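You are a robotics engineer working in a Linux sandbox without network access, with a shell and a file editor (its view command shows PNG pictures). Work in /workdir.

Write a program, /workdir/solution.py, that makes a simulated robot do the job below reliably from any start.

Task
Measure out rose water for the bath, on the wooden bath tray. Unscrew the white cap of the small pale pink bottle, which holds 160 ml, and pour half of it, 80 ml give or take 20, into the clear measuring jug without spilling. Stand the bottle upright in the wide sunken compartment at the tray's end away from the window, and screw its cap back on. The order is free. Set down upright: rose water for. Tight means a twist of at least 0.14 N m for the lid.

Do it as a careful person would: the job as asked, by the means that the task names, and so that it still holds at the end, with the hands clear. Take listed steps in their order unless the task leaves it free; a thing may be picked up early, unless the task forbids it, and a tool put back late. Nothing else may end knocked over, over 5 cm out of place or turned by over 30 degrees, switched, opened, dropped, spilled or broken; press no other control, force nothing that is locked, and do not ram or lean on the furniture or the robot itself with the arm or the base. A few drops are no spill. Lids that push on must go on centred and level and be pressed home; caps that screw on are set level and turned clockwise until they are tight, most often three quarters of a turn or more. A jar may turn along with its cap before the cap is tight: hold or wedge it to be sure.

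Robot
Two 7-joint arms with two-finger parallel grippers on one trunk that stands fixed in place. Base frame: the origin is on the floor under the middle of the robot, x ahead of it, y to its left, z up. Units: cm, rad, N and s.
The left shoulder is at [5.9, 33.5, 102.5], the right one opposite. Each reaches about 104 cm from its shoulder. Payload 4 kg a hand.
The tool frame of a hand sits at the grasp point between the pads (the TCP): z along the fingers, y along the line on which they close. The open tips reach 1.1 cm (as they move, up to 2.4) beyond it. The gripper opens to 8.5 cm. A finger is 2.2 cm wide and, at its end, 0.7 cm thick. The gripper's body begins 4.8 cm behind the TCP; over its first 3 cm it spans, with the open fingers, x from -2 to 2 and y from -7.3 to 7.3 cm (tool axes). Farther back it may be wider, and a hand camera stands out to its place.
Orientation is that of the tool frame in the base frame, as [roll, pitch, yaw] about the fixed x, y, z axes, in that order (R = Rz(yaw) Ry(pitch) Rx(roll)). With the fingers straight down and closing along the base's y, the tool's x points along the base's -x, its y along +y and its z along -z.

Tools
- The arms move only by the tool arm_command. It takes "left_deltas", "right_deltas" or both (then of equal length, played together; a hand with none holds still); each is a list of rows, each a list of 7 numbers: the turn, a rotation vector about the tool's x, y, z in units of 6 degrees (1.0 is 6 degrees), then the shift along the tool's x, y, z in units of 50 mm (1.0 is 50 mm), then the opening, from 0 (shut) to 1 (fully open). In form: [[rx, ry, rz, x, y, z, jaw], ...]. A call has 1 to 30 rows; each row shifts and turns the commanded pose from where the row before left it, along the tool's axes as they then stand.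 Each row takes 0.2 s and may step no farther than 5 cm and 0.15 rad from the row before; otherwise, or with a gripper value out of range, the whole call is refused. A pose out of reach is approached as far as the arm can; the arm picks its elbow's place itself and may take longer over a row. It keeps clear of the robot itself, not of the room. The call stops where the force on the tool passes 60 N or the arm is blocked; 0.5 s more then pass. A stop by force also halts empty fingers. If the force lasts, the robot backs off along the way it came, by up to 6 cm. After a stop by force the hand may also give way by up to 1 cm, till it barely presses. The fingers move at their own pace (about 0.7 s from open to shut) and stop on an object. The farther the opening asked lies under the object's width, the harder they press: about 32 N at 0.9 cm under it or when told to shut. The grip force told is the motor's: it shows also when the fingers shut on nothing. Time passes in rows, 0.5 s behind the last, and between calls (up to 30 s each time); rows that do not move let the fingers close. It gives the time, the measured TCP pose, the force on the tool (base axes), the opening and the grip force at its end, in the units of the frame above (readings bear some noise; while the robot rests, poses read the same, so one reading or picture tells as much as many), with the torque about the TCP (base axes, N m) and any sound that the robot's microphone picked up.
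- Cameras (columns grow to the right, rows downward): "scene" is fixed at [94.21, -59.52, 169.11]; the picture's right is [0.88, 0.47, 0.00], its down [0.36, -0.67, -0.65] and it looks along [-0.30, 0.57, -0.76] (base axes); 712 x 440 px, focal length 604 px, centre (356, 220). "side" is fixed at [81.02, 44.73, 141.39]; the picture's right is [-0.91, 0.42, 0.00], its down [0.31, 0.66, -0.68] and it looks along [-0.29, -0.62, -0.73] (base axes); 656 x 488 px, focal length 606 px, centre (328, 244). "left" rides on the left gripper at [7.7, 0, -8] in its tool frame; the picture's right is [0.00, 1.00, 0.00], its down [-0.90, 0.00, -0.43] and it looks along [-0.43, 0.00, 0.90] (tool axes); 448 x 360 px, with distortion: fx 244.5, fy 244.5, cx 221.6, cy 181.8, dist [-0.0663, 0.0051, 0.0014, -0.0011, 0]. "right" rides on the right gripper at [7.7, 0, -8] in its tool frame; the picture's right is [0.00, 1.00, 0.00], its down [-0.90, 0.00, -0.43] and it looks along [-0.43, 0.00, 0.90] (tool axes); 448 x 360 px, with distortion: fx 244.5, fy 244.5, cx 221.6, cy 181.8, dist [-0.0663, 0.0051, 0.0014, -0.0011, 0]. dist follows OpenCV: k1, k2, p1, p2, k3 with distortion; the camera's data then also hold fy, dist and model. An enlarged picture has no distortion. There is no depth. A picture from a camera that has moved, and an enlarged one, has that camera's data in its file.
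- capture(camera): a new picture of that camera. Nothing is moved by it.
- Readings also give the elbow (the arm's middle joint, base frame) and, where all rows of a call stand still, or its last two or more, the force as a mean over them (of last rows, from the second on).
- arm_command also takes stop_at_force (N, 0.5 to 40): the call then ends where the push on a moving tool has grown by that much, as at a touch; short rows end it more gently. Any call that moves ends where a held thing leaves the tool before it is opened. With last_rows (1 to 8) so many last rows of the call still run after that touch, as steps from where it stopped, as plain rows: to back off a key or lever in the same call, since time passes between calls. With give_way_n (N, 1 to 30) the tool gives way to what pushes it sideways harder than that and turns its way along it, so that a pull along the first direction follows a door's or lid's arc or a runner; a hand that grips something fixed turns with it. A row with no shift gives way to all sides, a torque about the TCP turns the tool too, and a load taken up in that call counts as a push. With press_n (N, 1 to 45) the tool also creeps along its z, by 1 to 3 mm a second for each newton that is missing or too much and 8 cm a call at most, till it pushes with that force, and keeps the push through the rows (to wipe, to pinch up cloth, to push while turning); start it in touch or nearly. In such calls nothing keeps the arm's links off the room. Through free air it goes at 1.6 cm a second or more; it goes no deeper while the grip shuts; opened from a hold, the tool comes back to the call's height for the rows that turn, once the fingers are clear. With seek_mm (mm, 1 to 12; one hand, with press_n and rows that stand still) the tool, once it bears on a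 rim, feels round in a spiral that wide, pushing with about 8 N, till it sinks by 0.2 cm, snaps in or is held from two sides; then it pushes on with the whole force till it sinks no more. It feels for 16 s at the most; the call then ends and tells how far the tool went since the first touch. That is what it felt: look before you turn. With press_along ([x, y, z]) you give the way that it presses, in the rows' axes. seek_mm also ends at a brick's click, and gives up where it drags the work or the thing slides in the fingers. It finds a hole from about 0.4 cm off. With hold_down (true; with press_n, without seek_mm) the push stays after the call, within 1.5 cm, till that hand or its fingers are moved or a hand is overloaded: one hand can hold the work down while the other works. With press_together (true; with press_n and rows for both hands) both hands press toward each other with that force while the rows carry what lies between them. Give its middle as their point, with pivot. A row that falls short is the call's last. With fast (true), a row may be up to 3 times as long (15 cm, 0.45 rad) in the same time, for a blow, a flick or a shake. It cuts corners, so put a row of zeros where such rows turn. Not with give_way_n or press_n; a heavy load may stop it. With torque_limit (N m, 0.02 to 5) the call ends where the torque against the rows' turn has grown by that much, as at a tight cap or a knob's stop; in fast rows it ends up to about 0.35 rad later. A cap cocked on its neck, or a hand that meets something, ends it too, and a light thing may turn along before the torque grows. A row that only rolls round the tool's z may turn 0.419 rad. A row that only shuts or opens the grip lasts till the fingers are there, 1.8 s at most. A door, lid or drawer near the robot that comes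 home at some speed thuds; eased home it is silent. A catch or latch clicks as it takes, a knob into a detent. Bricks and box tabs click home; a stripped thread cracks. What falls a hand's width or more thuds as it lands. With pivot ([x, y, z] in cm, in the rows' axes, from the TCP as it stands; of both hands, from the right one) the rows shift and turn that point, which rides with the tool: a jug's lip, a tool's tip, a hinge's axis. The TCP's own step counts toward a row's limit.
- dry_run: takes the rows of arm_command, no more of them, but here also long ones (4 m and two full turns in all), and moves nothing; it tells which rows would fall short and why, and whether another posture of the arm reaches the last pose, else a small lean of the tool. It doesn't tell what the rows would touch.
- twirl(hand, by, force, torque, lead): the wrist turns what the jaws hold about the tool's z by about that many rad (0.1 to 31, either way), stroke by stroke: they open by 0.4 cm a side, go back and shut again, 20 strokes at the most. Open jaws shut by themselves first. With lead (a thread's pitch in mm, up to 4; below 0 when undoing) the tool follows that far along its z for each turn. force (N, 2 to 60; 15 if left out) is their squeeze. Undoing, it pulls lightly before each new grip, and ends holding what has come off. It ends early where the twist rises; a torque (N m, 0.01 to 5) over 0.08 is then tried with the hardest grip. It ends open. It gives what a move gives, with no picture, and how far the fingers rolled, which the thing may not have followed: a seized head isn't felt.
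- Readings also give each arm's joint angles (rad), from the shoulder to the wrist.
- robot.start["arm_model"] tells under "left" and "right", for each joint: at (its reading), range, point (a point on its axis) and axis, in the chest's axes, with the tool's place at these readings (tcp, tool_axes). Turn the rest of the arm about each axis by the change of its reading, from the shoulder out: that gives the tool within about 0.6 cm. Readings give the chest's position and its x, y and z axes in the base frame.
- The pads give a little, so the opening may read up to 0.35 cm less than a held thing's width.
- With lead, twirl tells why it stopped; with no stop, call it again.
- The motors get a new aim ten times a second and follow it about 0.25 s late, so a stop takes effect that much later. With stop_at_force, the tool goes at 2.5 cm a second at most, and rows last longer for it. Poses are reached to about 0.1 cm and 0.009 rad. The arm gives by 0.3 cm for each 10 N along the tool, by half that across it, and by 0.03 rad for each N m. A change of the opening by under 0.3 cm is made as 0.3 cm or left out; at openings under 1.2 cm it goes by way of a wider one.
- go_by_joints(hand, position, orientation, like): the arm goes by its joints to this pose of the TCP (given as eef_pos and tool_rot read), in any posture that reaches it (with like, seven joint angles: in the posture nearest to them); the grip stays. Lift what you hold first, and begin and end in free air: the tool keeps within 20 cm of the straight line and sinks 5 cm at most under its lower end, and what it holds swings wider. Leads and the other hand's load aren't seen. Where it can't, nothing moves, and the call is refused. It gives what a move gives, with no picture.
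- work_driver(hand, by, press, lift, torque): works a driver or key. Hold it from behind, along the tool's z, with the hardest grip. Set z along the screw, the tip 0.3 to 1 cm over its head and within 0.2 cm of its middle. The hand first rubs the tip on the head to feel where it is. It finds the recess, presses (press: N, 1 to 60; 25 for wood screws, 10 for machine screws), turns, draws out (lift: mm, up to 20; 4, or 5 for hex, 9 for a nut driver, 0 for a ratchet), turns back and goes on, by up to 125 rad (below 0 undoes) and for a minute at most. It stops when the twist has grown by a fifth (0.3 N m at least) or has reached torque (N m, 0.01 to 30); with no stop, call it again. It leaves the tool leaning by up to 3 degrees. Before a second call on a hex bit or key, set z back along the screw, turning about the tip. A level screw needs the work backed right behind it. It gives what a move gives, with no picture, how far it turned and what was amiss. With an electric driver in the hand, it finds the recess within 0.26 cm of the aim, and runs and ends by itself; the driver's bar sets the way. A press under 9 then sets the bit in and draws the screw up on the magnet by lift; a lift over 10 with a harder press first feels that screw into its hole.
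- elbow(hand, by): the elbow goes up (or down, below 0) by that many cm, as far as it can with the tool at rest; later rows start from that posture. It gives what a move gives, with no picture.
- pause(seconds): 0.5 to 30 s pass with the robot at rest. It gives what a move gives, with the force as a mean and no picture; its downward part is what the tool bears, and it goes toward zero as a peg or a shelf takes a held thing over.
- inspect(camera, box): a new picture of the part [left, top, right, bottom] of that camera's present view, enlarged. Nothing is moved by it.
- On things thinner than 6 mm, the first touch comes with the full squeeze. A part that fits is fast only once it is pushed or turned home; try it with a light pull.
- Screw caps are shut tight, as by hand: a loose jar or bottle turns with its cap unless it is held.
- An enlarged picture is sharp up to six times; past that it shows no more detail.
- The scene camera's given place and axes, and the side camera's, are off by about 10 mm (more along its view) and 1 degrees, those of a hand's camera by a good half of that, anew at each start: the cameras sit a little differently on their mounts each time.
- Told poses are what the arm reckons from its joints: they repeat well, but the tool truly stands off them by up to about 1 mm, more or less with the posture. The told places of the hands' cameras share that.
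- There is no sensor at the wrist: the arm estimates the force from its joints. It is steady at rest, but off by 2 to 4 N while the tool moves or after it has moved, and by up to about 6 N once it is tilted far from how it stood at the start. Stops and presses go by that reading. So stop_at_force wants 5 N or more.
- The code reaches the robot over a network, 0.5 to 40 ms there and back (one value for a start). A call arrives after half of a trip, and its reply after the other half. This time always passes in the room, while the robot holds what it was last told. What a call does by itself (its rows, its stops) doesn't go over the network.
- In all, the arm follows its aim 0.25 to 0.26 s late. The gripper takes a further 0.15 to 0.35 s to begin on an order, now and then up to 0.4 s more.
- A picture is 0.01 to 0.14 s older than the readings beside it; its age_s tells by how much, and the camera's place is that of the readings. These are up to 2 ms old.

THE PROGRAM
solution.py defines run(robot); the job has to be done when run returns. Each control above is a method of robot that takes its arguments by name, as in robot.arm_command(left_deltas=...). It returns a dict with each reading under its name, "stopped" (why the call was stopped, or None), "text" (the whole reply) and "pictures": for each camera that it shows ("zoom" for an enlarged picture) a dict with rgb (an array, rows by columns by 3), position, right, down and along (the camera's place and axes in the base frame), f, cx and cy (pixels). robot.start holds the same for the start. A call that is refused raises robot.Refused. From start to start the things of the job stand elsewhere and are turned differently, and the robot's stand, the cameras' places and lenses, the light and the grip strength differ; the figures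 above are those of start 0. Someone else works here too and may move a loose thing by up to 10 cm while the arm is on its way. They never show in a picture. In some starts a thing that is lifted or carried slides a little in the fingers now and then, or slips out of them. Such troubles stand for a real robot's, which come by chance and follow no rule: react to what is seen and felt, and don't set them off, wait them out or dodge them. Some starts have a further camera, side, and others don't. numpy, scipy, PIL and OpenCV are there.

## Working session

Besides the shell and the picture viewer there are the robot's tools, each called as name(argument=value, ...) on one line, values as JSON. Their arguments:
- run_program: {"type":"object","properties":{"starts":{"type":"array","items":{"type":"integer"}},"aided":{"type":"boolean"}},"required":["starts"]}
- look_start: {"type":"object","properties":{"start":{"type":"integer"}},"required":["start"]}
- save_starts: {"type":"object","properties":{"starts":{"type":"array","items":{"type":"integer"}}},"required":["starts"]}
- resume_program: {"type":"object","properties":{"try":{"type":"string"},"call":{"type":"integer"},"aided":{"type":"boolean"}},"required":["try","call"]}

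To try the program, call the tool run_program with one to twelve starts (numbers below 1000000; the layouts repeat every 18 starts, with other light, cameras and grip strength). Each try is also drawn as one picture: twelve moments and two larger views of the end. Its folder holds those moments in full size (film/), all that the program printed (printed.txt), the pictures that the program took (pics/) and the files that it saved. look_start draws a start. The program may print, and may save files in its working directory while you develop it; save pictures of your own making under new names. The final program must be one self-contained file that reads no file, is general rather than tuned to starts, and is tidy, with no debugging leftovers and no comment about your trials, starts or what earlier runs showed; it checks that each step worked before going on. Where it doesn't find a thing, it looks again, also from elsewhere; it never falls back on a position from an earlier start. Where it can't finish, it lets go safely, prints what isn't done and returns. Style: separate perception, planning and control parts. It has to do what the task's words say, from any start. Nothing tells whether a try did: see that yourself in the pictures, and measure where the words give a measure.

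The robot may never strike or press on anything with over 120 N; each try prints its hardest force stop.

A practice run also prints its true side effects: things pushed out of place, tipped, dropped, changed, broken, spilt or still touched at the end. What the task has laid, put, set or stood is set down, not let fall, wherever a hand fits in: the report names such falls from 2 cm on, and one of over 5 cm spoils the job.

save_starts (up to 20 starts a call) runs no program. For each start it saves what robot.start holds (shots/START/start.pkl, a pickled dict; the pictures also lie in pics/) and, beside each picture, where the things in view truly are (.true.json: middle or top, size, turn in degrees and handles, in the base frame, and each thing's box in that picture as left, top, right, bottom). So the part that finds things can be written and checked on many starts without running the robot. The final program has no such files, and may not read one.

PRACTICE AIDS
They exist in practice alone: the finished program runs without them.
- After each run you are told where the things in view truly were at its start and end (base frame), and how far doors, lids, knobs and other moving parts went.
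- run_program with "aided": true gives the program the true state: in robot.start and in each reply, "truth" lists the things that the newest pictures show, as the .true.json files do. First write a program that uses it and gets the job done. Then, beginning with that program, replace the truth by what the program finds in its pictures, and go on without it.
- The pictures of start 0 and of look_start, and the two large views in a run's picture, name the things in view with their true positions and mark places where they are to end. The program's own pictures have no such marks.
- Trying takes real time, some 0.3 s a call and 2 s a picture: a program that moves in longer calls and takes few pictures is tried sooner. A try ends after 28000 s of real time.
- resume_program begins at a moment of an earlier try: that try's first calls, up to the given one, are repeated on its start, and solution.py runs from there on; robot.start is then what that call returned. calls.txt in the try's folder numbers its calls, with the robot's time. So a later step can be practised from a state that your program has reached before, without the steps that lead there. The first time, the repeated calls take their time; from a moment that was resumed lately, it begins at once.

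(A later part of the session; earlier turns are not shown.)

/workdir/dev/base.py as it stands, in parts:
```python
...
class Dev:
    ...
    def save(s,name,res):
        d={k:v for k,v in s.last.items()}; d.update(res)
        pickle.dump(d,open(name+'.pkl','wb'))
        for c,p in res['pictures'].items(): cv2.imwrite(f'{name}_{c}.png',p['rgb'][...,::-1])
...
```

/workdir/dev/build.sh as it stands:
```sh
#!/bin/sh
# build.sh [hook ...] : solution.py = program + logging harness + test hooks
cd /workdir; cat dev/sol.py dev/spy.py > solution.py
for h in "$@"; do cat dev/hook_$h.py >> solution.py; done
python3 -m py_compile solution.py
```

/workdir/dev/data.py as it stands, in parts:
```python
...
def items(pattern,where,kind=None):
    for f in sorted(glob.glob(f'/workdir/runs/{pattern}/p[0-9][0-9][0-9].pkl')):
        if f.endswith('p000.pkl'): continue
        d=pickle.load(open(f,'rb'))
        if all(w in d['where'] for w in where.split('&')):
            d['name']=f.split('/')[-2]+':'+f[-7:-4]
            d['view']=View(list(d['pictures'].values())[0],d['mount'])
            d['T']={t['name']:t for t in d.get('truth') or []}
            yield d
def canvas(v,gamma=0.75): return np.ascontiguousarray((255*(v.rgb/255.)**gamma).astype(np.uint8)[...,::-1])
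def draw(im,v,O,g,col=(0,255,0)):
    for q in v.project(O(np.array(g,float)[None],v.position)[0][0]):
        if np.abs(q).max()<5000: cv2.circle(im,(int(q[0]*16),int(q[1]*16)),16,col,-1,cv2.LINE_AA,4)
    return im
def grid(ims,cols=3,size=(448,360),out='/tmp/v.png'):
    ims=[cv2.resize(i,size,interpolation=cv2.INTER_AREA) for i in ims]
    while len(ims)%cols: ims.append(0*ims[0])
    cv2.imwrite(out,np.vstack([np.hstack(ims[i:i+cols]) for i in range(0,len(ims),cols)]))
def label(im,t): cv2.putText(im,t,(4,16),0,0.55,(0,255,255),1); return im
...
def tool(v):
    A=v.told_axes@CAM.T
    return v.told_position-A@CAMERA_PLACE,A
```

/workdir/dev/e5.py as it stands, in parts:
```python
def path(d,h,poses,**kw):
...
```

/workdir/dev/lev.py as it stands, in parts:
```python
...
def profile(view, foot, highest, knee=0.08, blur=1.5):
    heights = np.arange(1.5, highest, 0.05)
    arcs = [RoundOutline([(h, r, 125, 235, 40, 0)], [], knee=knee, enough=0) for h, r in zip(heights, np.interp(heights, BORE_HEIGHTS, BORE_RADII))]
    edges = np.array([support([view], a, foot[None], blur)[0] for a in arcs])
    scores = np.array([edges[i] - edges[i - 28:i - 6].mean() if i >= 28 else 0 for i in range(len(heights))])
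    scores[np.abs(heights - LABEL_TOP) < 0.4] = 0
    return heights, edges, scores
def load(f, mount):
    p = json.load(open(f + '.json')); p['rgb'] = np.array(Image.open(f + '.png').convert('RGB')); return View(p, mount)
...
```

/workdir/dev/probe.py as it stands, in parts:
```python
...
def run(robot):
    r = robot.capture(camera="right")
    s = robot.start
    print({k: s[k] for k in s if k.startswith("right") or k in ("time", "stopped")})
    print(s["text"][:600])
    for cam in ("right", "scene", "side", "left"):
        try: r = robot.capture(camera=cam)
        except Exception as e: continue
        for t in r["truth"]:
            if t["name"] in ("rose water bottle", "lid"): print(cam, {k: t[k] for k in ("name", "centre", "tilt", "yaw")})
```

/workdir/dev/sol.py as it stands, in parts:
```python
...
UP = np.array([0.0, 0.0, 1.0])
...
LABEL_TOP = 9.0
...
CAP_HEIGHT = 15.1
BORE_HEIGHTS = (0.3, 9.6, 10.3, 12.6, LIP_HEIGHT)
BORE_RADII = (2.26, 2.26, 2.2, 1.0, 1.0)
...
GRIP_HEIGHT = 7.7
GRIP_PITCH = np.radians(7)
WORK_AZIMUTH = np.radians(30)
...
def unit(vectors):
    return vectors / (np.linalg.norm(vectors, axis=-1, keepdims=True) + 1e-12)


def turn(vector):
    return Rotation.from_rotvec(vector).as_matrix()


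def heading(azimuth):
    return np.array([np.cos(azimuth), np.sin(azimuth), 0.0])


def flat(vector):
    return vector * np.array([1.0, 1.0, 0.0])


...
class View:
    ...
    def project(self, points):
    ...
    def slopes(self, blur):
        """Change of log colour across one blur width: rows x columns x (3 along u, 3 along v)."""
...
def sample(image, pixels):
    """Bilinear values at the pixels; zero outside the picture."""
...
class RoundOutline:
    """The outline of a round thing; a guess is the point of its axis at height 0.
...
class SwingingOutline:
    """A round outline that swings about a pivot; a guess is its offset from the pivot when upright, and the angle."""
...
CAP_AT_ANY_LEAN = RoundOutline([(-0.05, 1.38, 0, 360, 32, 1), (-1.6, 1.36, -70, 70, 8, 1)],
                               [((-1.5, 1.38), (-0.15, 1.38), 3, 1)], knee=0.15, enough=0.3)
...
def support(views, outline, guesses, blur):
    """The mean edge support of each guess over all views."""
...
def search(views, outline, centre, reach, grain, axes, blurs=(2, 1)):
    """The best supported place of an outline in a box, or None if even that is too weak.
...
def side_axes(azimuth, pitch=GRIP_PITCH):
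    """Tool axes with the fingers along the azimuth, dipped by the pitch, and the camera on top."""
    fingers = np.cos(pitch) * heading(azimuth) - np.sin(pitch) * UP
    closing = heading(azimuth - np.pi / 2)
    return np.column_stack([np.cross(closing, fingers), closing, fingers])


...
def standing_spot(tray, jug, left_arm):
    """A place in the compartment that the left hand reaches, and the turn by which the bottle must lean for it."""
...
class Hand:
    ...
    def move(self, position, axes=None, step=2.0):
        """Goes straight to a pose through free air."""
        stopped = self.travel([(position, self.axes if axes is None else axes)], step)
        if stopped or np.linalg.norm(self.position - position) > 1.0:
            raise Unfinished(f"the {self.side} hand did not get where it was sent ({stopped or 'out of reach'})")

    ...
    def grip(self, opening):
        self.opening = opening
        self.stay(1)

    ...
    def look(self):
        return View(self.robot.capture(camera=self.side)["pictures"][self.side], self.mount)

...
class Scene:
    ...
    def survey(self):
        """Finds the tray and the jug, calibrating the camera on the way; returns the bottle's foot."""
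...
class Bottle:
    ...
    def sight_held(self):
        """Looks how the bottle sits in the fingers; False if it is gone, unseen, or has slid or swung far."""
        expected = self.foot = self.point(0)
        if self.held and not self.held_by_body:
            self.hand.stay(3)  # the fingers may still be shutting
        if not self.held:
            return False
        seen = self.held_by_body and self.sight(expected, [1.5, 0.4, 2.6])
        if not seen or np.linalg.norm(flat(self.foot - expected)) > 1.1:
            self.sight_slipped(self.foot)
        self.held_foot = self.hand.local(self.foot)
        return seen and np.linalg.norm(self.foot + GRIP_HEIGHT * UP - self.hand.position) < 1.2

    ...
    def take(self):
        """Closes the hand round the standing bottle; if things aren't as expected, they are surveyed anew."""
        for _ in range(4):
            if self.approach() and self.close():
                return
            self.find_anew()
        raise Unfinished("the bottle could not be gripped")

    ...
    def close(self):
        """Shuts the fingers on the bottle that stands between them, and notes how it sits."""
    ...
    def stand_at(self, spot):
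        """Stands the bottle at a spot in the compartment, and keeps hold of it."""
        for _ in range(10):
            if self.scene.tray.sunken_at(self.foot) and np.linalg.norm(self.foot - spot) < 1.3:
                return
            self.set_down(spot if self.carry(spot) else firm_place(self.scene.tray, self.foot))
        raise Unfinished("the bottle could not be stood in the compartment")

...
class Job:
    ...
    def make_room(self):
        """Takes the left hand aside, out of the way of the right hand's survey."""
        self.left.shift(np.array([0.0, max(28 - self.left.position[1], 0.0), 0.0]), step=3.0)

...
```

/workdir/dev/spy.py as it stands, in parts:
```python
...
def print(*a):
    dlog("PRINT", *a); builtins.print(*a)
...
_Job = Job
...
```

```bash
cd /workdir/dev; sed -i "s/if all(w in d\['where'\]/if 'foot' in d and all(w in d.get('where','')/" data.py; python3 lev.py
```

```text
[67.72 -3.07 57.23]
100 5.400000000000004 0.3822773924526745 0.4876272342829486 second 0.30009882845441244
101 6.450000000000005 0.31836222271208103 0.6058748343276716 second 0.31124511308854896
134
0.42 edge 0.53 second 0.27 at 6.40 | h 5.45 (False, '017_start28:075')
0.45 edge 0.54 second 0.26 at 4.85 | h 10.35 (True, '031_start4100:026')
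0.45 edge 0.56 second 0.29 at 6.50 | h 5.60 (False, '027_start3030:080')
0.46 edge 0.59 second 0.18 at 6.40 | h 5.45 (False, '017_start24:075')
0.47 edge 0.56 second 0.26 at 4.75 | h 10.30 (True, '030_start4100:025')
0.47 edge 0.57 second 0.30 at 6.45 | h 5.35 (False, '027_start3023:090')
0.47 edge 0.60 second 0.29 at 6.45 | h 5.45 (False, '022_start114:090')
0.48 edge 0.62 second 0.26 at 8.00 | h 5.50 (False, '019_start34:075')
0.48 edge 0.64 second 0.31 at 4.75 | h 5.25 (False, '027_start3024:080')
0.48 edge 0.62 second 0.31 at 6.45 | h 5.35 (False, '033_start5202:083')
0.49 edge 0.60 second 0.17 at 11.00 | h 10.50 (True, '027_start3030:025')
0.49 edge 0.59 second 0.24 at 4.50 | h 10.45 (True, '022_start37:025')
0.49 edge 0.58 second 0.26 at 6.50 | h 5.30 (False, '033_start5201:081')
0.49 edge 0.59 second 0.20 at 6.60 | h 6.00 (False, '016_start1:152')
0.50 edge 0.63 second 0.16 at 4.90 | h 5.55 (False, '026_start2005:090')
0.51 edge 0.59 second 0.21 at 4.00 | h 10.40 (True, '026_start2000:025')
0.51 edge 0.60 second 0.20 at 5.55 | h 10.45 (True, '026_start2005:025')
0.51 edge 0.57 second 0.24 at 11.00 | h 10.30 (True, '027_start3020:025')
0.51 edge 0.62 second 0.18 at 4.75 | h 5.25 (False, '027_start3025:080')
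0.51 edge 0.57 second 0.20 at 11.00 | h 10.30 (True, '028_start3020:043')
0.51 edge 0.61 second 0.28 at 4.70 | h 10.35 (True, '018_start33:035')
0.51 edge 0.64 second 0.27 at 6.45 | h 5.40 (False, '027_start3022:082')
0.52 edge 0.62 second 0.21 at 6.45 | h 5.50 (False, '025_start2008:079')
0.52 edge 0.63 second 0.15 at 4.80 | h 5.30 (False, '025_start2010:079')
0.52 edge 0.63 second 0.15 at 4.85 | h 5.60 (False, '025_start2001:079')
largest seconds [(np.float64(0.33), np.float64(0.59)), (np.float64(0.33), np.float64(0.6)), (np.float64(0.33), np.float64(0.64)), (np.float64(0.33), np.float64(0.67)), (np.float64(0.33), np.float64(0.74)), (np.float64(0.34), np.float64(0.61)), (np.float64(0.35), np.float64(0.72)), (np.float64(0.37), np.float64(0.53)), (np.float64(0.38), np.float64(0.63)), (np.float64(0.44), np.float64(0.55))]
```

```bash
cd /workdir/dev; cat > lev2.py <<'EOF'
from lev import *
import os
if not os.path.exists('/tmp/levdata.pkl'):
    D=[]
    mount = np.r_[-0.72, 0.13, 0.26, np.radians([-0.44, -0.26, -0.18])]
    foot=np.array([67.72,-3.07,57.23])
    for n in ('100','101'): D.append((load(f'/workdir/runs/032_start5201/pics/{n}_zoom', mount),foot,10.7,5.4,'5201:'+n))
    for d in items('*','read_level'):
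        if d['name'][:3]<'015': continue
        hi=11.8 if 'measure_out' not in d['where'] else 10.7
        h,e,s=profile(d['view'],d['foot'],hi)
        d['view']._slopes={}
        D.append((d['view'],d['foot'],hi,h[s.argmax()],d['name']))
    pickle.dump(D,open('/tmp/levdata.pkl','wb'))
D=pickle.load(open('/tmp/levdata.pkl','rb'))
def across(view,foot,highest,blur,span=55,n=60):
    heights=np.arange(1.5,highest,0.05)
    arcs=[RoundOutline([(h,r,180-span,180+span,n,0)],[],knee=0,enough=0)(foot[None],view.position) for h,r in zip(heights,np.interp(heights,BORE_HEIGHTS,BORE_RADII))]
    P=np.concatenate([a[0] for a in arcs]);T=np.concatenate([a[1] for a in arcs])
    px=view.project(P); ahead=unit(view.project(P+0.02*T)-px)
    s=sample(view.slopes(blur),px)
    return heights,s[...,:3]*ahead[...,1:]-s[...,3:]*ahead[...,:1], s[...,:3]*ahead[...,:1]+s[...,3:]*ahead[...,1:]
def evaluate(name,fn,show=3):
    R=[]
    for view,foot,hi,truth,nm in D:
        h,s=fn(view,foot,hi); s[np.abs(h-LABEL_TOP)<0.4]=0
        near=np.abs(h-truth)<0.3; far=np.abs(h-truth)>0.5
        R.append((s[near].max(),s[far].max(),h[far][s[far].argmax()],nm))
    a=np.array([r[:2] for r in R])
    print(f'{name:40s} true min {np.sort(a[:,0])[:3]} false max {np.sort(a[:,1])[-3:]} worst gap {np.sort(a[:,0]-a[:,1])[:4]}', [r[2:] for r in sorted(R,key=lambda r:r[0]-r[1])[:show]])
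def calm(e,w=1.0,lo=28,hi=6): return np.array([e[i]-w*e[i-lo:i-hi].mean() if i>=lo else 0 for i in range(len(e))])
if __name__=='__main__':
    evaluate('now',lambda v,f,h:profile(v,f,h)[::2],0)
    for blur in (1.0,1.5,2):
      for seg in (1,2,3,5):
        for knee in (0.03,0.06):
            def fn(v,f,hi):
                h,a,_=across(v,f,hi,blur)
                m=np.median(a.reshape(len(h),seg,-1,3),2); st=np.sqrt((m**2).mean(-1))
                return h,calm((st/(st+knee)).mean(1))
            evaluate(f'blur {blur} seg {seg} knee {knee}',fn,0)
EOF
python3 lev2.py
```

```text
now                                      true min [0.31 0.39 0.42] false max [0.37 0.38 0.44] worst gap [-0.01  0.08  0.11  0.16] []
blur 1.0 seg 1 knee 0.03                 true min [0.51 0.52 0.52] false max [0.62 0.63 0.65] worst gap [-0.12 -0.04 -0.02  0.02] []
blur 1.0 seg 1 knee 0.06                 true min [0.52 0.52 0.52] false max [0.57 0.58 0.59] worst gap [-0.05  0.03  0.07  0.08] []
blur 1.0 seg 2 knee 0.03                 true min [0.5  0.5  0.51] false max [0.54 0.56 0.56] worst gap [-0.04  0.03  0.06  0.09] []
blur 1.0 seg 2 knee 0.06                 true min [0.49 0.5  0.5 ] false max [0.51 0.51 0.52] worst gap [0.06 0.11 0.11 0.12] []
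blur 1.0 seg 3 knee 0.03                 true min [0.46 0.5  0.5 ] false max [0.42 0.43 0.43] worst gap [0.08 0.14 0.16 0.17] []
blur 1.0 seg 3 knee 0.06                 true min [0.45 0.51 0.51] false max [0.41 0.42 0.44] worst gap [0.15 0.15 0.16 0.16] []
blur 1.0 seg 5 knee 0.03                 true min [0.46 0.48 0.48] false max [0.4  0.43 0.48] worst gap [0.09 0.12 0.16 0.18] []
blur 1.0 seg 5 knee 0.06                 true min [0.45 0.49 0.5 ] false max [0.41 0.41 0.44] worst gap [0.16 0.16 0.17 0.18] []
blur 1.5 seg 1 knee 0.03                 true min [0.43 0.45 0.45] false max [0.59 0.6  0.68] worst gap [-0.23 -0.08 -0.05 -0.01] []
blur 1.5 seg 1 knee 0.06                 true min [0.44 0.45 0.45] false max [0.6  0.6  0.64] worst gap [-0.19 -0.01  0.02  0.03] []
blur 1.5 seg 2 knee 0.03                 true min [0.43 0.44 0.45] false max [0.52 0.53 0.53] worst gap [-0.04 -0.01  0.02  0.02] []
blur 1.5 seg 2 knee 0.06                 true min [0.45 0.45 0.46] false max [0.51 0.52 0.52] worst gap [0.01 0.07 0.08 0.1 ] []
blur 1.5 seg 3 knee 0.03                 true min [0.41 0.43 0.46] false max [0.43 0.45 0.47] worst gap [-0.02  0.04  0.1   0.1 ] []
blur 1.5 seg 3 knee 0.06                 true min [0.43 0.45 0.46] false max [0.41 0.41 0.42] worst gap [0.08 0.1  0.12 0.13] []
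blur 1.5 seg 5 knee 0.03                 true min [0.41 0.42 0.42] false max [0.41 0.42 0.43] worst gap [0.01 0.07 0.08 0.1 ] []
blur 1.5 seg 5 knee 0.06                 true min [0.42 0.44 0.45] false max [0.39 0.39 0.4 ] worst gap [0.09 0.12 0.15 0.15] []
blur 2 seg 1 knee 0.03                   true min [0.37 0.39 0.39] false max [0.61 0.62 0.63] worst gap [-0.24 -0.16 -0.11 -0.07] []
blur 2 seg 1 knee 0.06                   true min [0.4  0.4  0.41] false max [0.61 0.62 0.63] worst gap [-0.22 -0.12 -0.08 -0.03] []
blur 2 seg 2 knee 0.03                   true min [0.37 0.38 0.4 ] false max [0.54 0.54 0.55] worst gap [-0.06 -0.04 -0.04 -0.04] []
blur 2 seg 2 knee 0.06                   true min [0.4  0.41 0.43] false max [0.5  0.51 0.51] worst gap [-0.    0.01  0.03  0.05] []
blur 2 seg 3 knee 0.03                   true min [0.34 0.37 0.41] false max [0.41 0.42 0.45] worst gap [-0.08 -0.03  0.03  0.04] []
blur 2 seg 3 knee 0.06                   true min [0.37 0.39 0.44] false max [0.39 0.41 0.44] worst gap [0.   0.05 0.09 0.09] []
blur 2 seg 5 knee 0.03                   true min [0.34 0.38 0.38] false max [0.39 0.4  0.4 ] worst gap [-0.05  0.02  0.05  0.08] []
blur 2 seg 5 knee 0.06                   true min [0.37 0.4  0.4 ] false max [0.37 0.38 0.38] worst gap [0.02 0.09 0.1  0.13] []
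```

```bash
cd /workdir/dev; cat > lev3.py <<'EOF'
from lev2 import *
cache={}
def A(v,f,hi,blur,span):
    k=(id(v),blur,span)
    if k not in cache: cache[k]=across(v,f,hi,blur,span)
    return cache[k]
for blur in (0.8,1.0):
  for span in (55,65):
    for seg in (3,5):
      for knee in (0.06,0.1):
        for mode in ('calm','busy'):
            def fn(v,f,hi):
                h,a,_=A(v,f,hi,blur,span)
                m=np.median(a.reshape(len(h),seg,-1,3),2); st=np.sqrt((m**2).mean(-1))
                e=(st/(st+knee)).mean(1)
                if mode=='calm': return h,calm(e)
                b=np.sqrt((a**2).mean(-1)); b=(b/(b+knee)).mean(1)
                return h,np.array([e[i]-b[i-28:i-6].mean() if i>=28 else 0 for i in range(len(e))])
            evaluate(f'blur {blur} span {span} seg {seg} knee {knee} {mode}',fn,0)
EOF
python3 lev3.py
```

```text
blur 0.8 span 55 seg 3 knee 0.06 calm    true min [0.45 0.52 0.53] false max [0.4  0.45 0.45] worst gap [0.15 0.16 0.16 0.16] []
blur 0.8 span 55 seg 3 knee 0.06 busy    true min [0.33 0.41 0.42] false max [0.32 0.38 0.42] worst gap [0.07 0.1  0.15 0.16] []
blur 0.8 span 55 seg 3 knee 0.1 calm     true min [0.4  0.47 0.48] false max [0.42 0.44 0.46] worst gap [0.08 0.09 0.11 0.12] []
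blur 0.8 span 55 seg 3 knee 0.1 busy     true min [0.31 0.38 0.39] false max [0.34 0.38 0.43] worst gap [0.03 0.09 0.14 0.15] []
blur 0.8 span 55 seg 5 knee 0.06 calm    true min [0.46 0.51 0.51] false max [0.41 0.42 0.45] worst gap [0.17 0.17 0.18 0.19] []
blur 0.8 span 55 seg 5 knee 0.06 busy    true min [0.36 0.41 0.42] false max [0.33 0.36 0.4 ] worst gap [0.16 0.18 0.18 0.18] []
blur 0.8 span 55 seg 5 knee 0.1 calm     true min [0.41 0.45 0.46] false max [0.4  0.4  0.42] worst gap [0.12 0.13 0.15 0.15] []
blur 0.8 span 55 seg 5 knee 0.1 busy     true min [0.33 0.37 0.39] false max [0.34 0.35 0.41] worst gap [0.13 0.13 0.14 0.16] []
blur 0.8 span 65 seg 3 knee 0.06 calm    true min [0.45 0.52 0.52] false max [0.38 0.4  0.4 ] worst gap [0.15 0.18 0.18 0.18] []
blur 0.8 span 65 seg 3 knee 0.06 busy    true min [0.34 0.4  0.4 ] false max [0.31 0.32 0.35] worst gap [0.1  0.15 0.17 0.19] []
blur 0.8 span 65 seg 3 knee 0.1 calm     true min [0.41 0.48 0.49] false max [0.4  0.42 0.43] worst gap [0.09 0.12 0.13 0.14] []
blur 0.8 span 65 seg 3 knee 0.1 busy     true min [0.32 0.37 0.37] false max [0.33 0.34 0.34] worst gap [0.06 0.14 0.14 0.15] []
blur 0.8 span 65 seg 5 knee 0.06 calm    true min [0.45 0.49 0.5 ] false max [0.38 0.39 0.42] worst gap [0.15 0.18 0.2  0.21] []
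blur 0.8 span 65 seg 5 knee 0.06 busy    true min [0.36 0.4  0.41] false max [0.31 0.32 0.34] worst gap [0.18 0.18 0.18 0.21] []
blur 0.8 span 65 seg 5 knee 0.1 calm     true min [0.4  0.45 0.46] false max [0.36 0.37 0.39] worst gap [0.14 0.15 0.16 0.18] []
blur 0.8 span 65 seg 5 knee 0.1 busy     true min [0.33 0.37 0.39] false max [0.31 0.32 0.35] worst gap [0.16 0.17 0.17 0.18] []
blur 1.0 span 55 seg 3 knee 0.06 calm    true min [0.45 0.51 0.51] false max [0.41 0.42 0.44] worst gap [0.15 0.15 0.16 0.16] []
blur 1.0 span 55 seg 3 knee 0.06 busy    true min [0.34 0.41 0.41] false max [0.34 0.36 0.42] worst gap [0.08 0.11 0.14 0.15] []
blur 1.0 span 55 seg 3 knee 0.1 calm     true min [0.4  0.45 0.47] false max [0.41 0.42 0.46] worst gap [0.08 0.1  0.1  0.12] []
blur 1.0 span 55 seg 3 knee 0.1 busy     true min [0.31 0.38 0.38] false max [0.33 0.37 0.44] worst gap [0.03 0.09 0.13 0.13] []
blur 1.0 span 55 seg 5 knee 0.06 calm    true min [0.45 0.49 0.5 ] false max [0.41 0.41 0.44] worst gap [0.16 0.16 0.17 0.18] []
blur 1.0 span 55 seg 5 knee 0.06 busy    true min [0.37 0.39 0.41] false max [0.34 0.35 0.4 ] worst gap [0.15 0.16 0.17 0.19] []
blur 1.0 span 55 seg 5 knee 0.1 calm     true min [0.4  0.44 0.45] false max [0.4  0.4  0.43] worst gap [0.12 0.12 0.14 0.15] []
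blur 1.0 span 55 seg 5 knee 0.1 busy     true min [0.34 0.36 0.38] false max [0.35 0.35 0.42] worst gap [0.12 0.13 0.14 0.15] []
blur 1.0 span 65 seg 3 knee 0.06 calm    true min [0.45 0.49 0.5 ] false max [0.38 0.39 0.4 ] worst gap [0.16 0.16 0.16 0.18] []
blur 1.0 span 65 seg 3 knee 0.06 busy    true min [0.34 0.39 0.41] false max [0.3  0.31 0.36] worst gap [0.1  0.15 0.16 0.18] []
blur 1.0 span 65 seg 3 knee 0.1 calm     true min [0.4  0.46 0.46] false max [0.39 0.41 0.41] worst gap [0.1  0.12 0.12 0.14] []
blur 1.0 span 65 seg 3 knee 0.1 busy     true min [0.32 0.36 0.38] false max [0.32 0.34 0.37] worst gap [0.06 0.13 0.14 0.15] []
blur 1.0 span 65 seg 5 knee 0.06 calm    true min [0.44 0.46 0.49] false max [0.4  0.4  0.42] worst gap [0.14 0.18 0.19 0.19] []
blur 1.0 span 65 seg 5 knee 0.06 busy    true min [0.36 0.38 0.41] false max [0.31 0.31 0.37] worst gap [0.16 0.17 0.17 0.2 ] []
blur 1.0 span 65 seg 5 knee 0.1 calm     true min [0.4  0.43 0.45] false max [0.37 0.38 0.4 ] worst gap [0.13 0.14 0.16 0.17] []
blur 1.0 span 65 seg 5 knee 0.1 busy     true min [0.34 0.35 0.38] false max [0.31 0.32 0.39] worst gap [0.15 0.16 0.16 0.18] []
```

```bash
cd /workdir; python3 dev/events.py '01[5-9]_*' '02*_*' '03*_*' 2>&1 | grep -B1 -i "slide\|left the tool\|heard\|SWUNG" | grep -v "^--" | grep -i "slide\|left the tool\|heard\|SWUNG\|calls ml" | cut -c1-170 | tail -120
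```

```text
015_start1 80 calls ml ['161'] rolled []
      24 stand_at>carry>grip>stay slide [ 0.  -0.1 -1.9] tilt 0>0
      26 stand_at>carry>bring slide [ 0.4  0.2 -0.1] tilt 0>9
      30 SWUNG 0.35 REJECTED
016_start1 192 calls ml ['161', '102', '91'] rolled ['-4.8', '6.99', '4.01', '-5.0', '4.76']
      22 nd_at>carry>lift_to>bring slide [ 0.   0.2 -2. ] tilt 0>0
      114 measure_out>pour>tip_out slide [-0.1 -0.1 -0.6] tilt 0>2
      141 pour>set_down>lower>bring slide [-0.2 -0.1 -0.7] tilt 0>2
      154 screw_on>swing cap slide 1.6>1.3 tilt 2
      156 screw_on>set_on_neck>move cap slide 1.3>1.0 tilt 2
016_start8 207 calls ml ['162', '109', '98', '90'] rolled ['-5.0', '4.74', '-4.8', '4.74']
      26 stand_at>carry>bring slide [0.5 0.3 0. ] tilt 0>18
      29 d_at>set_down>lower>bring slide [-0.6 -0.3 -0.1] tilt 18>1
017_start23 93 calls ml ['162', '82'] rolled ['-5.0', '4.76']
      79 screw_on>set_on_neck>move cap slide 1.5>1.1 tilt 0
017_start25 93 calls ml ['162', '81'] rolled ['-5.0', '4.74']
      56 measure_out>pour slide [-0.1 -0.1 -0.6] tilt 0>1
      61 measure_out>pour>tip_out slide [-0.1 -0.  -0.6] tilt 1>1
017_start26 103 calls ml ['162', '84'] rolled ['-5.0', '4.74']
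      22 nd_at>carry>lift_to>bring slide [-0.1 -0.  -1.9] tilt 0>1
      71 measure_out>pour>tip_out slide [-0.1 -0.  -0.6] tilt 0>1
017_start27 93 calls ml ['163', '83'] rolled ['-4.8', '4.74']
      76 tip>move slide [-0.1 -0.   0. ] tilt 0>4
      89 tip>move slide [-0. -0. -0.] tilt 4>0
017_start29 93 calls ml ['161', '82'] rolled ['-4.8', '4.76']
      61 measure_out>pour>tip_out slide [-0.3 -0.  -0.5] tilt 0>3
017_start30 112 calls ml ['162', '82'] rolled ['-4.8', '4.76']
      52 measure_out>pour>swing cap slide 1.7>1.5 tilt 31
      55 re_out>pour>lift_to>bring slide [-0.1 -0.  -0.6] tilt 0>3
      58 measure_out>pour>bring slide [-0.1 -0.1 -0.5] tilt 3>3
019_start34 88 calls ml ['162', '83'] rolled ['-5.4']
      52 measure_out>pour>swing cap slide 1.7>1.3 tilt 29
019_start35 111 calls ml ['162', '78'] rolled ['-4.8']
      53 re_out>pour>lift_to>bring slide [-0.  0. -2.] tilt 0>1
      64 re_out>pour>lift_to>bring slide [ 0.1 -0.  -2. ] tilt 0>0
      99 screw_on>swing cap slide 1.3>1.0 tilt 0
      106 release_cap>lay_down cap slide 1.0>0.6 tilt 35
019_start45 89 calls ml ['163', '82'] rolled ['-4.8']
      47 unscrew>take_off>twirl cap slide 1.8>1.3 tilt 4
022_start34 171 calls ml ['162'] rolled ['-5.4']
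      59 re_out>pour>lift_to>bring slide [ 1.5  0.9 -4.2] tilt 0>4
      60 _out>pour>set_down>grip>stay ['heard: thud']
      168 release_cap>lay_down cap slide 1.7>1.3 tilt 58
022_start35 136 calls ml ['162', '82'] rolled ['-4.8', '4.74']
      56 measure_out>pour>swing cap slide 1.7>1.3 tilt 29
      59 asure_out>pour>lift_to>bring ['stopped in row 5 (right hand): the held thing left the tool; the commande
      118 screw_on>swing cap slide 1.4>1.0 tilt 0
022_start36 98 calls ml ['162', '86'] rolled ['-5.0', '4.74']
      56 measure_out>pour>swing cap slide 1.6>1.1 tilt 30
      83 screw_on>set_on_neck>move cap slide 0.9>0.5 tilt 1
      84 screw_on>set_on_neck>move cap slide 0.5>0.2 tilt 1
022_start37 135 calls ml ['162', '83'] rolled ['-5.0', '4.74']
      59 asure_out>pour>lift_to>bring ['stopped in row 6 (right hand): the held thing left the tool; the commande
      96 re_out>pour>lift_to>bring slide [-0.1 -0.  -0.4] tilt 1>1
022_start114 110 calls ml ['162', '83'] rolled ['-5.0', '4.74']
      57 re_out>pour>lift_to>bring slide [ 0.1  0.  -1.9] tilt 0>1
      70 re_out>pour>lift_to>bring slide [-0.1 -0.  -0.5] tilt 1>2
      78 measure_out>pour>bring slide [-0.1 -0.1 -0.3] tilt 2>2
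      79 pour>set_down>lower>bring slide [-0.3 -0.1 -0.4] tilt 2>2
024_start5 117 calls ml ['162', '79'] rolled ['-4.8', '4.74']
      58 re_out>pour>lift_to>bring slide [ 1.1  0.6 -4.4] tilt 1>4
      83 measure_out>pour>tip_out slide [-0.3 -0.2 -0.6] tilt 1>3
024_start34 110 calls ml ['162', '83'] rolled ['-5.4', '4.74']
      26 nd_at>carry>lift_to>bring slide [ 0.2  0.2 -2. ] tilt 0>1
      42 et_down>lower>feel_toward slide [-0.1 -0.1 -0.5] tilt 1>1
      65 measure_out>pour>swing cap slide 1.8>1.6 tilt 30
      77 measure_out>pour>bring slide [-0.2  0.  -0.5] tilt 1>2
024_start35 101 calls ml ['162', '84'] rolled ['-4.8', '4.74']
      57 measure_out>pour>swing cap slide 1.4>1.2 tilt 31
025_start2003 100 calls ml ['162', '79'] rolled ['-5.0', '4.74']
      58 re_out>pour>lift_to>bring slide [-0.1 -0.1 -0.4] tilt 0>1
025_start2007 99 calls ml ['162', '81'] rolled ['-4.8', '4.74']
      40 tip>move slide [0. 0. 0.] tilt 0>4
      54 tip>move slide [ 0.  0. -0.] tilt 4>0
      65 measure_out>pour>tip_out slide [-0.2 -0.  -0.4] tilt 0>2
      81 screw_on>swing cap slide 1.7>1.4 tilt 3
025_start2008 99 calls ml ['162', '83'] rolled ['-5.0', '4.74']
      58 re_out>pour>lift_to>bring slide [-0.1 -0.1 -0.4] tilt 0>1
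025_start2010 98 calls ml ['162', '80'] rolled ['-4.8', '4.74']
      65 measure_out>pour>tip_out slide [-0.3 -0.1 -1. ] tilt 0>4
026_start2005 158 calls ml ['162', '84'] rolled ['-5.0', '4.74', '-5.0', '4.74', '-5.0', '4.74']
      26 nd_at>carry>lift_to>bring slide [ 0.4  0.2 -1.9] tilt 0>1
027_start3023 110 calls ml ['162', '81'] rolled ['-4.8', '4.74']
      26 nd_at>carry>lift_to>bring slide [-0.1 -0.1 -2.2] tilt 0>1
      95 screw_on>set_on_neck>move cap slide 1.5>1.2 tilt 0
027_start3028 99 calls ml ['161', '79'] rolled ['-5.4', '4.74']
      82 screw_on>swing cap slide 1.5>1.2 tilt 1
028_start2007 120 calls ml ['162', '80'] rolled ['-5.0', '4.74']
      69 unscrew>take_off>twirl cap slide 1.7>1.4 tilt 3
      88 pour>set_down>lower>bring slide [-0.2 -0.1 -0.5] tilt 2>4
033_start5202 103 calls ml ['162', '81'] rolled ['-5.0', '4.74']
      69 measure_out>pour>bring slide [-0.2 -0.1 -0.5] tilt 0>2
```

```bash
cd /workdir; ls runs/032_start5202/film; python3 - <<'EOF'
from PIL import Image
import glob
fs=sorted(glob.glob('runs/032_start5202/film/*'))
print(Image.open(fs[0]).size)
sel=fs[6:11]
im=Image.new('RGB',(440*3,440*2))
for i,f in enumerate(sel):
    a=Image.open(f).convert('RGB'); w,h=a.size
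    im.paste(a.crop((int(w*.33),int(h*.42),int(w*.33)+220,int(h*.42)+220)).resize((440,440)),(440*(i%3),440*(i//3)))
im.save('/tmp/v.png')
EOF
for n in 038 042 046 049 053 056 060 063 067 070 074 077; do python3 -c "
import json;d=json.load(open('runs/032_start5202/pics/${n}_zoom.json'));print('$n',d['position'],d['along'])"; done
```

```text
00_0s.png
01_13s.png
02_27s.png
03_32s.png
04_39s.png
05_50s.png
06_56s.png
07_67s.png
08_73s.png
09_80s.png
10_91s.png
11_91s.png
(640, 400)
038 [61.79, -2.52, 77.28] [0.7313, 0.4177, -0.5392]
042 [67.64, 0.86, 80.82] [0.5138, 0.3032, -0.8026]
046 [65.11, 1.06, 83.21] [0.5114, 0.2943, -0.8074]
049 [65.14, 1.02, 82.62] [0.5113, 0.2944, -0.8074]
053 [63.91, 0.86, 83.14] [0.5112, 0.2945, -0.8074]
056 [63.91, 0.93, 82.95] [0.5114, 0.2938, -0.8076]
060 [66.28, 0.88, 83.21] [0.5115, 0.2942, -0.8074]
063 [66.28, 0.97, 80.88] [0.511, 0.2938, -0.8079]
067 [64.43, -0.9, 83.17] [0.5112, 0.2946, -0.8074]
070 [63.12, -1.14, 82.94] [0.5201, 0.2954, -0.8013]
074 [63.23, -1.06, 82.89] [0.5192, 0.2951, -0.8021]
077 [53.26, -6.84, 82.89] [0.519, 0.2945, -0.8024]
```

View /tmp/v.png

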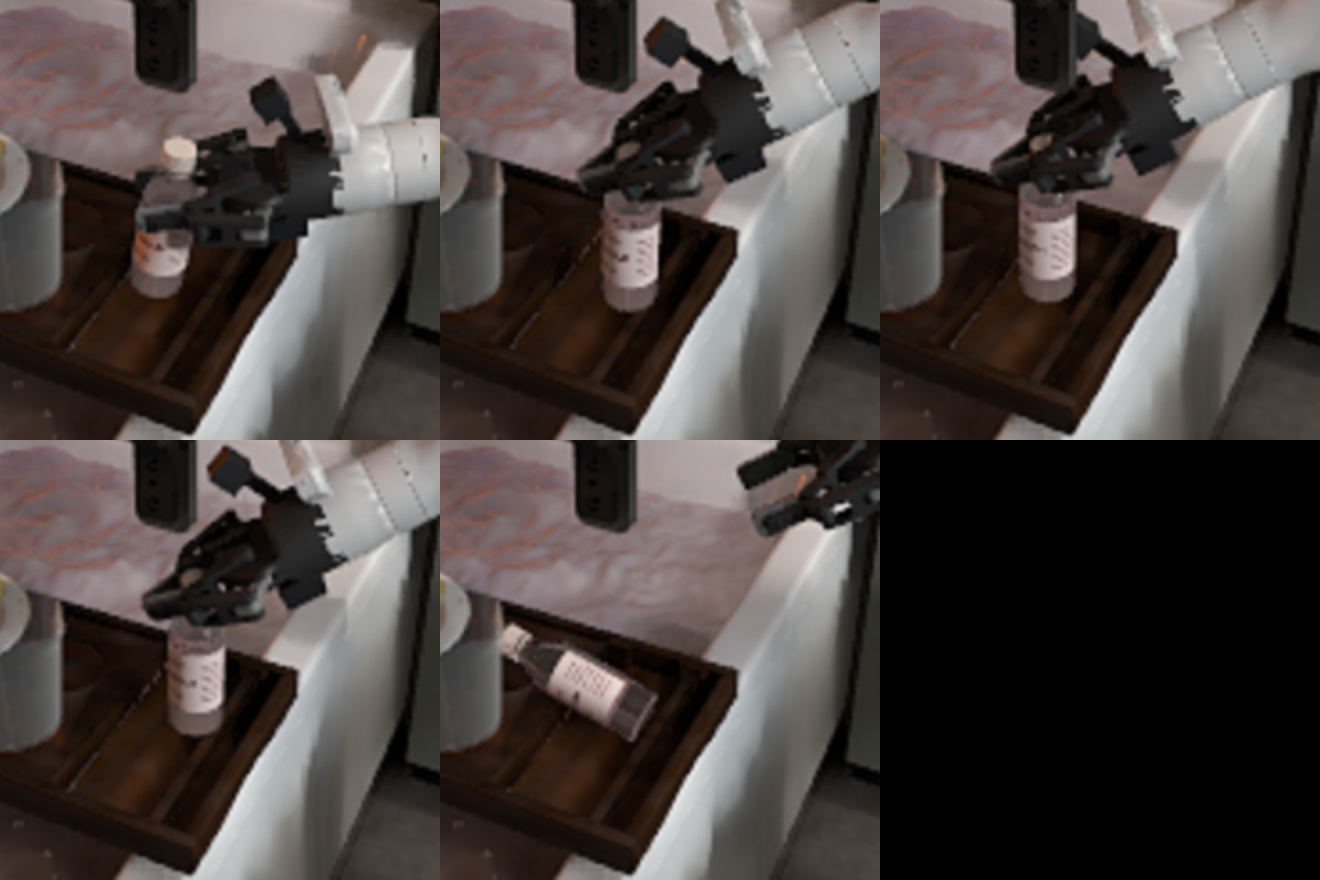

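```bash
cd /workdir/dev; cat hook_drag.py; cat > sw.py <<'EOF'
from lev import *
D=[]
for d in items('*','sight_slipped'):
    if 'right' in d['pictures'] and d['closed'] and 'lid' in d['T'] and 'rose water bottle' in d['T']:
        D.append((d['name'],d['view'],np.array(d['T']['rose water bottle']['centre']),np.array(d['T']['lid']['centre'])))
mount=pickle.load(open('/workdir/runs/033_start5202/p022.pkl','rb'))['mount']
D.append(('5202',load('/workdir/runs/032_start5202/pics/039_right',mount),np.array([67.4,0.6,66.15]),np.array([66.35,0.4,73.0])))
def fit(view,pads,hinge,O,rx):
    axes=np.eye(4); axes[:3,:3]=np.column_stack([np.cross(hinge,UP),hinge,UP])
    centre=np.array([0,0,CAP_HEIGHT-GRIP_HEIGHT-1.4,0]); S=SwingingOutline(replace(O,enough=0),pads,hinge)
    f=search([view],S,centre,[rx,0.3,2.3,0.85],np.diag([0.2 if rx<.3 else 0.4,0.15,0.12,0.03]),axes,blurs=(3,1.5))
    return f@axes,support([view],S,f[None],1.5)[0],S,f
if __name__=='__main__':
  ims=[]
  for n,v,B,L in D:
    pads,A=tool(v); hinge=unit(flat(A[:,1])); ax=unit(L-B); fw=np.cross(hinge,UP)
    ang=np.arctan2(ax@fw,ax[2]); top=(L+0.8*ax-pads)@turn(ang*hinge)
    print(n,'true x %.2f z %.2f ang %.0f'%(top@fw,top[2],np.degrees(ang)))
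    for rx in (0.15,1.2):
        t=time.time(); g,s,S,f=fit(v,pads,hinge,CAP_AT_ANY_LEAN,rx); print('     rx',rx,'x %.2f z %.2f ang %.0f score %.2f  %.1fs'%(g[0],g[2],np.degrees(g[3]),s,time.time()-t))
    ims.append(label(draw(canvas(v),v,S,f),n))
  grid(ims)
EOF
python3 sw.py
```

```text
_bring = Bottle.bring
_once = {"drag": True}
def _drag(self, feet, azimuths=None, step=1.0):
    if azimuths and len(feet) > 3 and _once.pop("drag", False):
        dlog("HOOK drag"); self.hand.grip(5.2); self.hand.grip(0)
    return _bring(self, feet, azimuths, step)
Bottle.bring = _drag
5202 true x 0.90 z 5.35 ang 8
     rx 0.15 x 0.15 z 5.50 ang 24 score 0.41  0.4s
     rx 1.2 x -0.87 z 5.58 ang 39 score 0.48  1.9s
```

View /tmp/v.png

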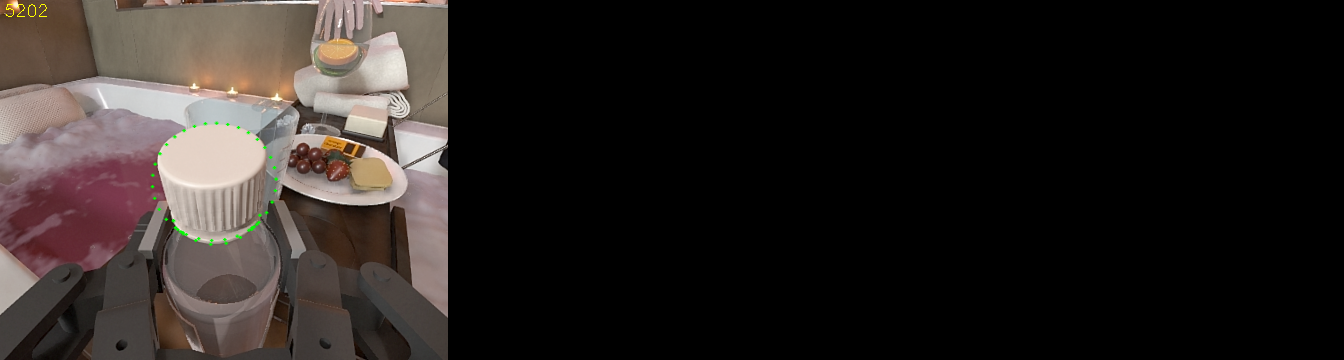

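```bash
cd /workdir; cat > dev/hook_poses.py <<'EOF'

def _poses(self):
    self.make_room()
    self.bottle.foot = self.scene.survey()
    self.bottle.take()
    self.spot, self.lean = standing_spot(self.scene.tray, self.scene.jug, self.left.model)
    self.bottle.stand_at(self.spot)
    hand, foot = self.right, self.bottle.foot
    hand.grip(5.5)
    rng = np.random.default_rng(int(foot[0] * 1000))
    for k in range(16):
        angle, x, slide = np.radians(rng.uniform(-6, 30)), rng.uniform(-0.6, 1.0), rng.uniform(0.3, 2.6)
        axes = side_axes(WORK_AZIMUTH, GRIP_PITCH + angle)
        hand.move(foot + (GRIP_HEIGHT + slide) * UP + x * heading(WORK_AZIMUTH), axes, step=1.0)
        def posed(): hand.look()
        posed()
    self.bottle.close()
_Job.work = _poses
EOF
dev/build.sh poses
```

```text
(no output)
```

run_program(starts=[5202,5201,4100,3030,28], aided=true)

```text
start 5202: the program ran to its end; ended at 95 s after 79 calls; force stops 0; side effects: none; picture: runs/037_start5202/film.png
truly, at the start (base frame, cm): rose water bottle middle [76.2, -3.7, 66.2], turned 140.0 degrees; measuring jug middle [81.2, 6.0, 64.6], turned 0.0 degrees; bath tray's end compartment top [68.0, 1.0, 57.0], turned -90.0 degrees; lid middle [76.2, -3.7, 73.1], turned 140.0 degrees
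truly, at the end (base frame, cm): rose water bottle middle [67.7, 1.0, 64.4], turned 139.0 degrees; measuring jug middle [81.2, 6.0, 64.6], turned 0.0 degrees; bath tray's end compartment top [68.0, 1.0, 57.0], turned -90.0 degrees; lid middle [67.7, 1.0, 71.3], turned 139.0 degrees; strawberry middle [92.4, -2.4, 60.3], turned 70.0 degrees; bunch of grapes middle [93.8, 1.7, 60.9], turned -80.0 degrees; cheese slice middle [94.5, -6.3, 60.6], turned -78.0 degrees; cheese slice middle [94.5, -6.1, 60.2], turned -83.0 degrees; snack plate middle [94.8, -1.2, 59.8], turned -90.0 degrees; strawberry middle [97.0, -1.4, 60.3], turned -78.0 degrees
truly, parts that move: wire book rest turns from 0 (shut) to 35 (open) degrees: -0 at the start, -0 to -0 on the way, -0 at the end
Not done: pouring half of the rose water

start 5201: the program ran to its end; ended at 98 s after 79 calls; force stops 0; side effects: none; picture: runs/037_start5201/film.png
truly, at the start (base frame, cm): rose water bottle middle [76.8, -11.5, 66.2], turned 59.0 degrees; measuring jug middle [81.2, 1.0, 64.6], turned 0.0 degrees; bath tray's end compartment top [68.0, -4.0, 57.0], turned -90.0 degrees; lid middle [76.8, -11.5, 73.1], turned 59.0 degrees
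truly, at the end (base frame, cm): rose water bottle middle [67.8, -3.0, 64.4], turned 59.0 degrees; measuring jug middle [81.2, 1.0, 64.6], turned 0.0 degrees; bath tray's end compartment top [68.0, -4.0, 57.0], turned -90.0 degrees; lid middle [67.8, -3.0, 71.3], turned 59.0 degrees; strawberry middle [92.4, -7.4, 60.3], turned 70.0 degrees; bunch of grapes middle [93.8, -3.3, 60.9], turned -80.0 degrees; cheese slice middle [94.5, -11.3, 60.6], turned -78.0 degrees; cheese slice middle [94.5, -11.1, 60.2], turned -83.0 degrees; snack plate middle [94.8, -6.2, 59.8], turned -90.0 degrees; strawberry middle [97.0, -6.4, 60.3], turned -78.0 degrees
truly, parts that move: wire book rest turns from 0 (shut) to 35 (open) degrees: -0 at the start, -0 to -0 on the way, -0 at the end
Not done: pouring half of the rose water

start 4100: the program ran to its end; ended at 94 s after 79 calls; force stops 0; side effects: none; picture: runs/037_start4100/film.png
truly, at the start (base frame, cm): rose water bottle middle [70.6, 0.0, 66.2], turned -52.0 degrees; measuring jug middle [76.2, 11.0, 64.6], turned 0.0 degrees; bath tray's end compartment top [63.0, 6.0, 57.0], turned -90.0 degrees; lid middle [70.6, 0.0, 73.1], turned -52.0 degrees
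truly, at the end (base frame, cm): rose water bottle middle [62.6, 6.0, 64.4], turned -52.0 degrees; measuring jug middle [76.2, 11.0, 64.6], turned 0.0 degrees; bath tray's end compartment top [63.0, 6.0, 57.0], turned -90.0 degrees; lid middle [62.6, 6.0, 71.3], turned -52.0 degrees; strawberry middle [87.4, 2.6, 60.3], turned 70.0 degrees; bunch of grapes middle [88.8, 6.7, 60.9], turned -80.0 degrees; cheese slice middle [89.5, -1.2, 60.6], turned -78.0 degrees; cheese slice middle [89.5, -1.1, 60.2], turned -83.0 degrees; snack plate middle [89.8, 3.8, 59.8], turned -90.0 degrees; strawberry middle [92.0, 3.6, 60.3], turned -78.0 degrees
truly, parts that move: wire book rest turns from 0 (shut) to 35 (open) degrees: -0 at the start, -0 to -0 on the way, -0 at the end
Not done: pouring half of the rose water

start 3030: the program ran to its end; ended at 94 s after 79 calls; force stops 0; side effects: none; picture: runs/037_start3030/film.png
truly, at the start (base frame, cm): rose water bottle middle [76.8, -7.0, 66.2], turned 140.0 degrees; measuring jug middle [81.2, 6.0, 64.6], turned 0.0 degrees; bath tray's end compartment top [68.0, 1.0, 57.0], turned -90.0 degrees; lid middle [76.8, -7.0, 73.1], turned 140.0 degrees
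truly, at the end (base frame, cm): rose water bottle middle [67.9, 1.0, 64.4], turned 140.0 degrees; measuring jug middle [81.2, 6.0, 64.6], turned 0.0 degrees; bath tray's end compartment top [68.0, 1.0, 57.0], turned -90.0 degrees; lid middle [67.9, 1.0, 71.3], turned 140.0 degrees; strawberry middle [92.4, -2.4, 60.3], turned 70.0 degrees; bunch of grapes middle [93.8, 1.7, 60.9], turned -80.0 degrees; cheese slice middle [94.5, -6.2, 60.6], turned -78.0 degrees; cheese slice middle [94.5, -6.1, 60.2], turned -83.0 degrees; snack plate middle [94.8, -1.2, 59.8], turned -90.0 degrees; strawberry middle [97.0, -1.4, 60.3], turned -78.0 degrees
truly, parts that move: wire book rest turns from 0 (shut) to 35 (open) degrees: -0 at the start, -0 to -0 on the way, -0 at the end
Not done: pouring half of the rose water

start 28: the program ran to its end; ended at 93 s after 79 calls; force stops 0; side effects: none; picture: runs/037_start28/film.png
truly, at the start (base frame, cm): rose water bottle middle [85.0, -7.0, 66.2], turned 46.0 degrees; measuring jug middle [86.2, 6.0, 64.6], turned 0.0 degrees; bath tray's end compartment top [73.0, 1.0, 57.0], turned -90.0 degrees; lid middle [85.0, -7.0, 73.1], turned 46.0 degrees
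truly, at the end (base frame, cm): rose water bottle middle [72.6, 5.9, 64.4], turned 46.0 degrees; measuring jug middle [86.2, 6.0, 64.6], turned 0.0 degrees; bath tray's end compartment top [73.0, 1.0, 57.0], turned -90.0 degrees; lid middle [72.6, 5.9, 71.3], turned 46.0 degrees; strawberry middle [97.4, -2.4, 60.3], turned 70.0 degrees; bunch of grapes middle [98.8, 1.7, 60.9], turned -80.0 degrees; cheese slice middle [99.5, -6.2, 60.6], turned -78.0 degrees; cheese slice middle [99.5, -6.1, 60.2], turned -83.0 degrees; snack plate middle [99.8, -1.2, 59.8], turned -90.0 degrees; strawberry middle [102.0, -1.4, 60.3], turned -78.0 degrees
truly, parts that move: wire book rest turns from 0 (shut) to 35 (open) degrees: -0 at the start, -0 to -0 on the way, -0 at the end
Not done: pouring half of the rose water
```

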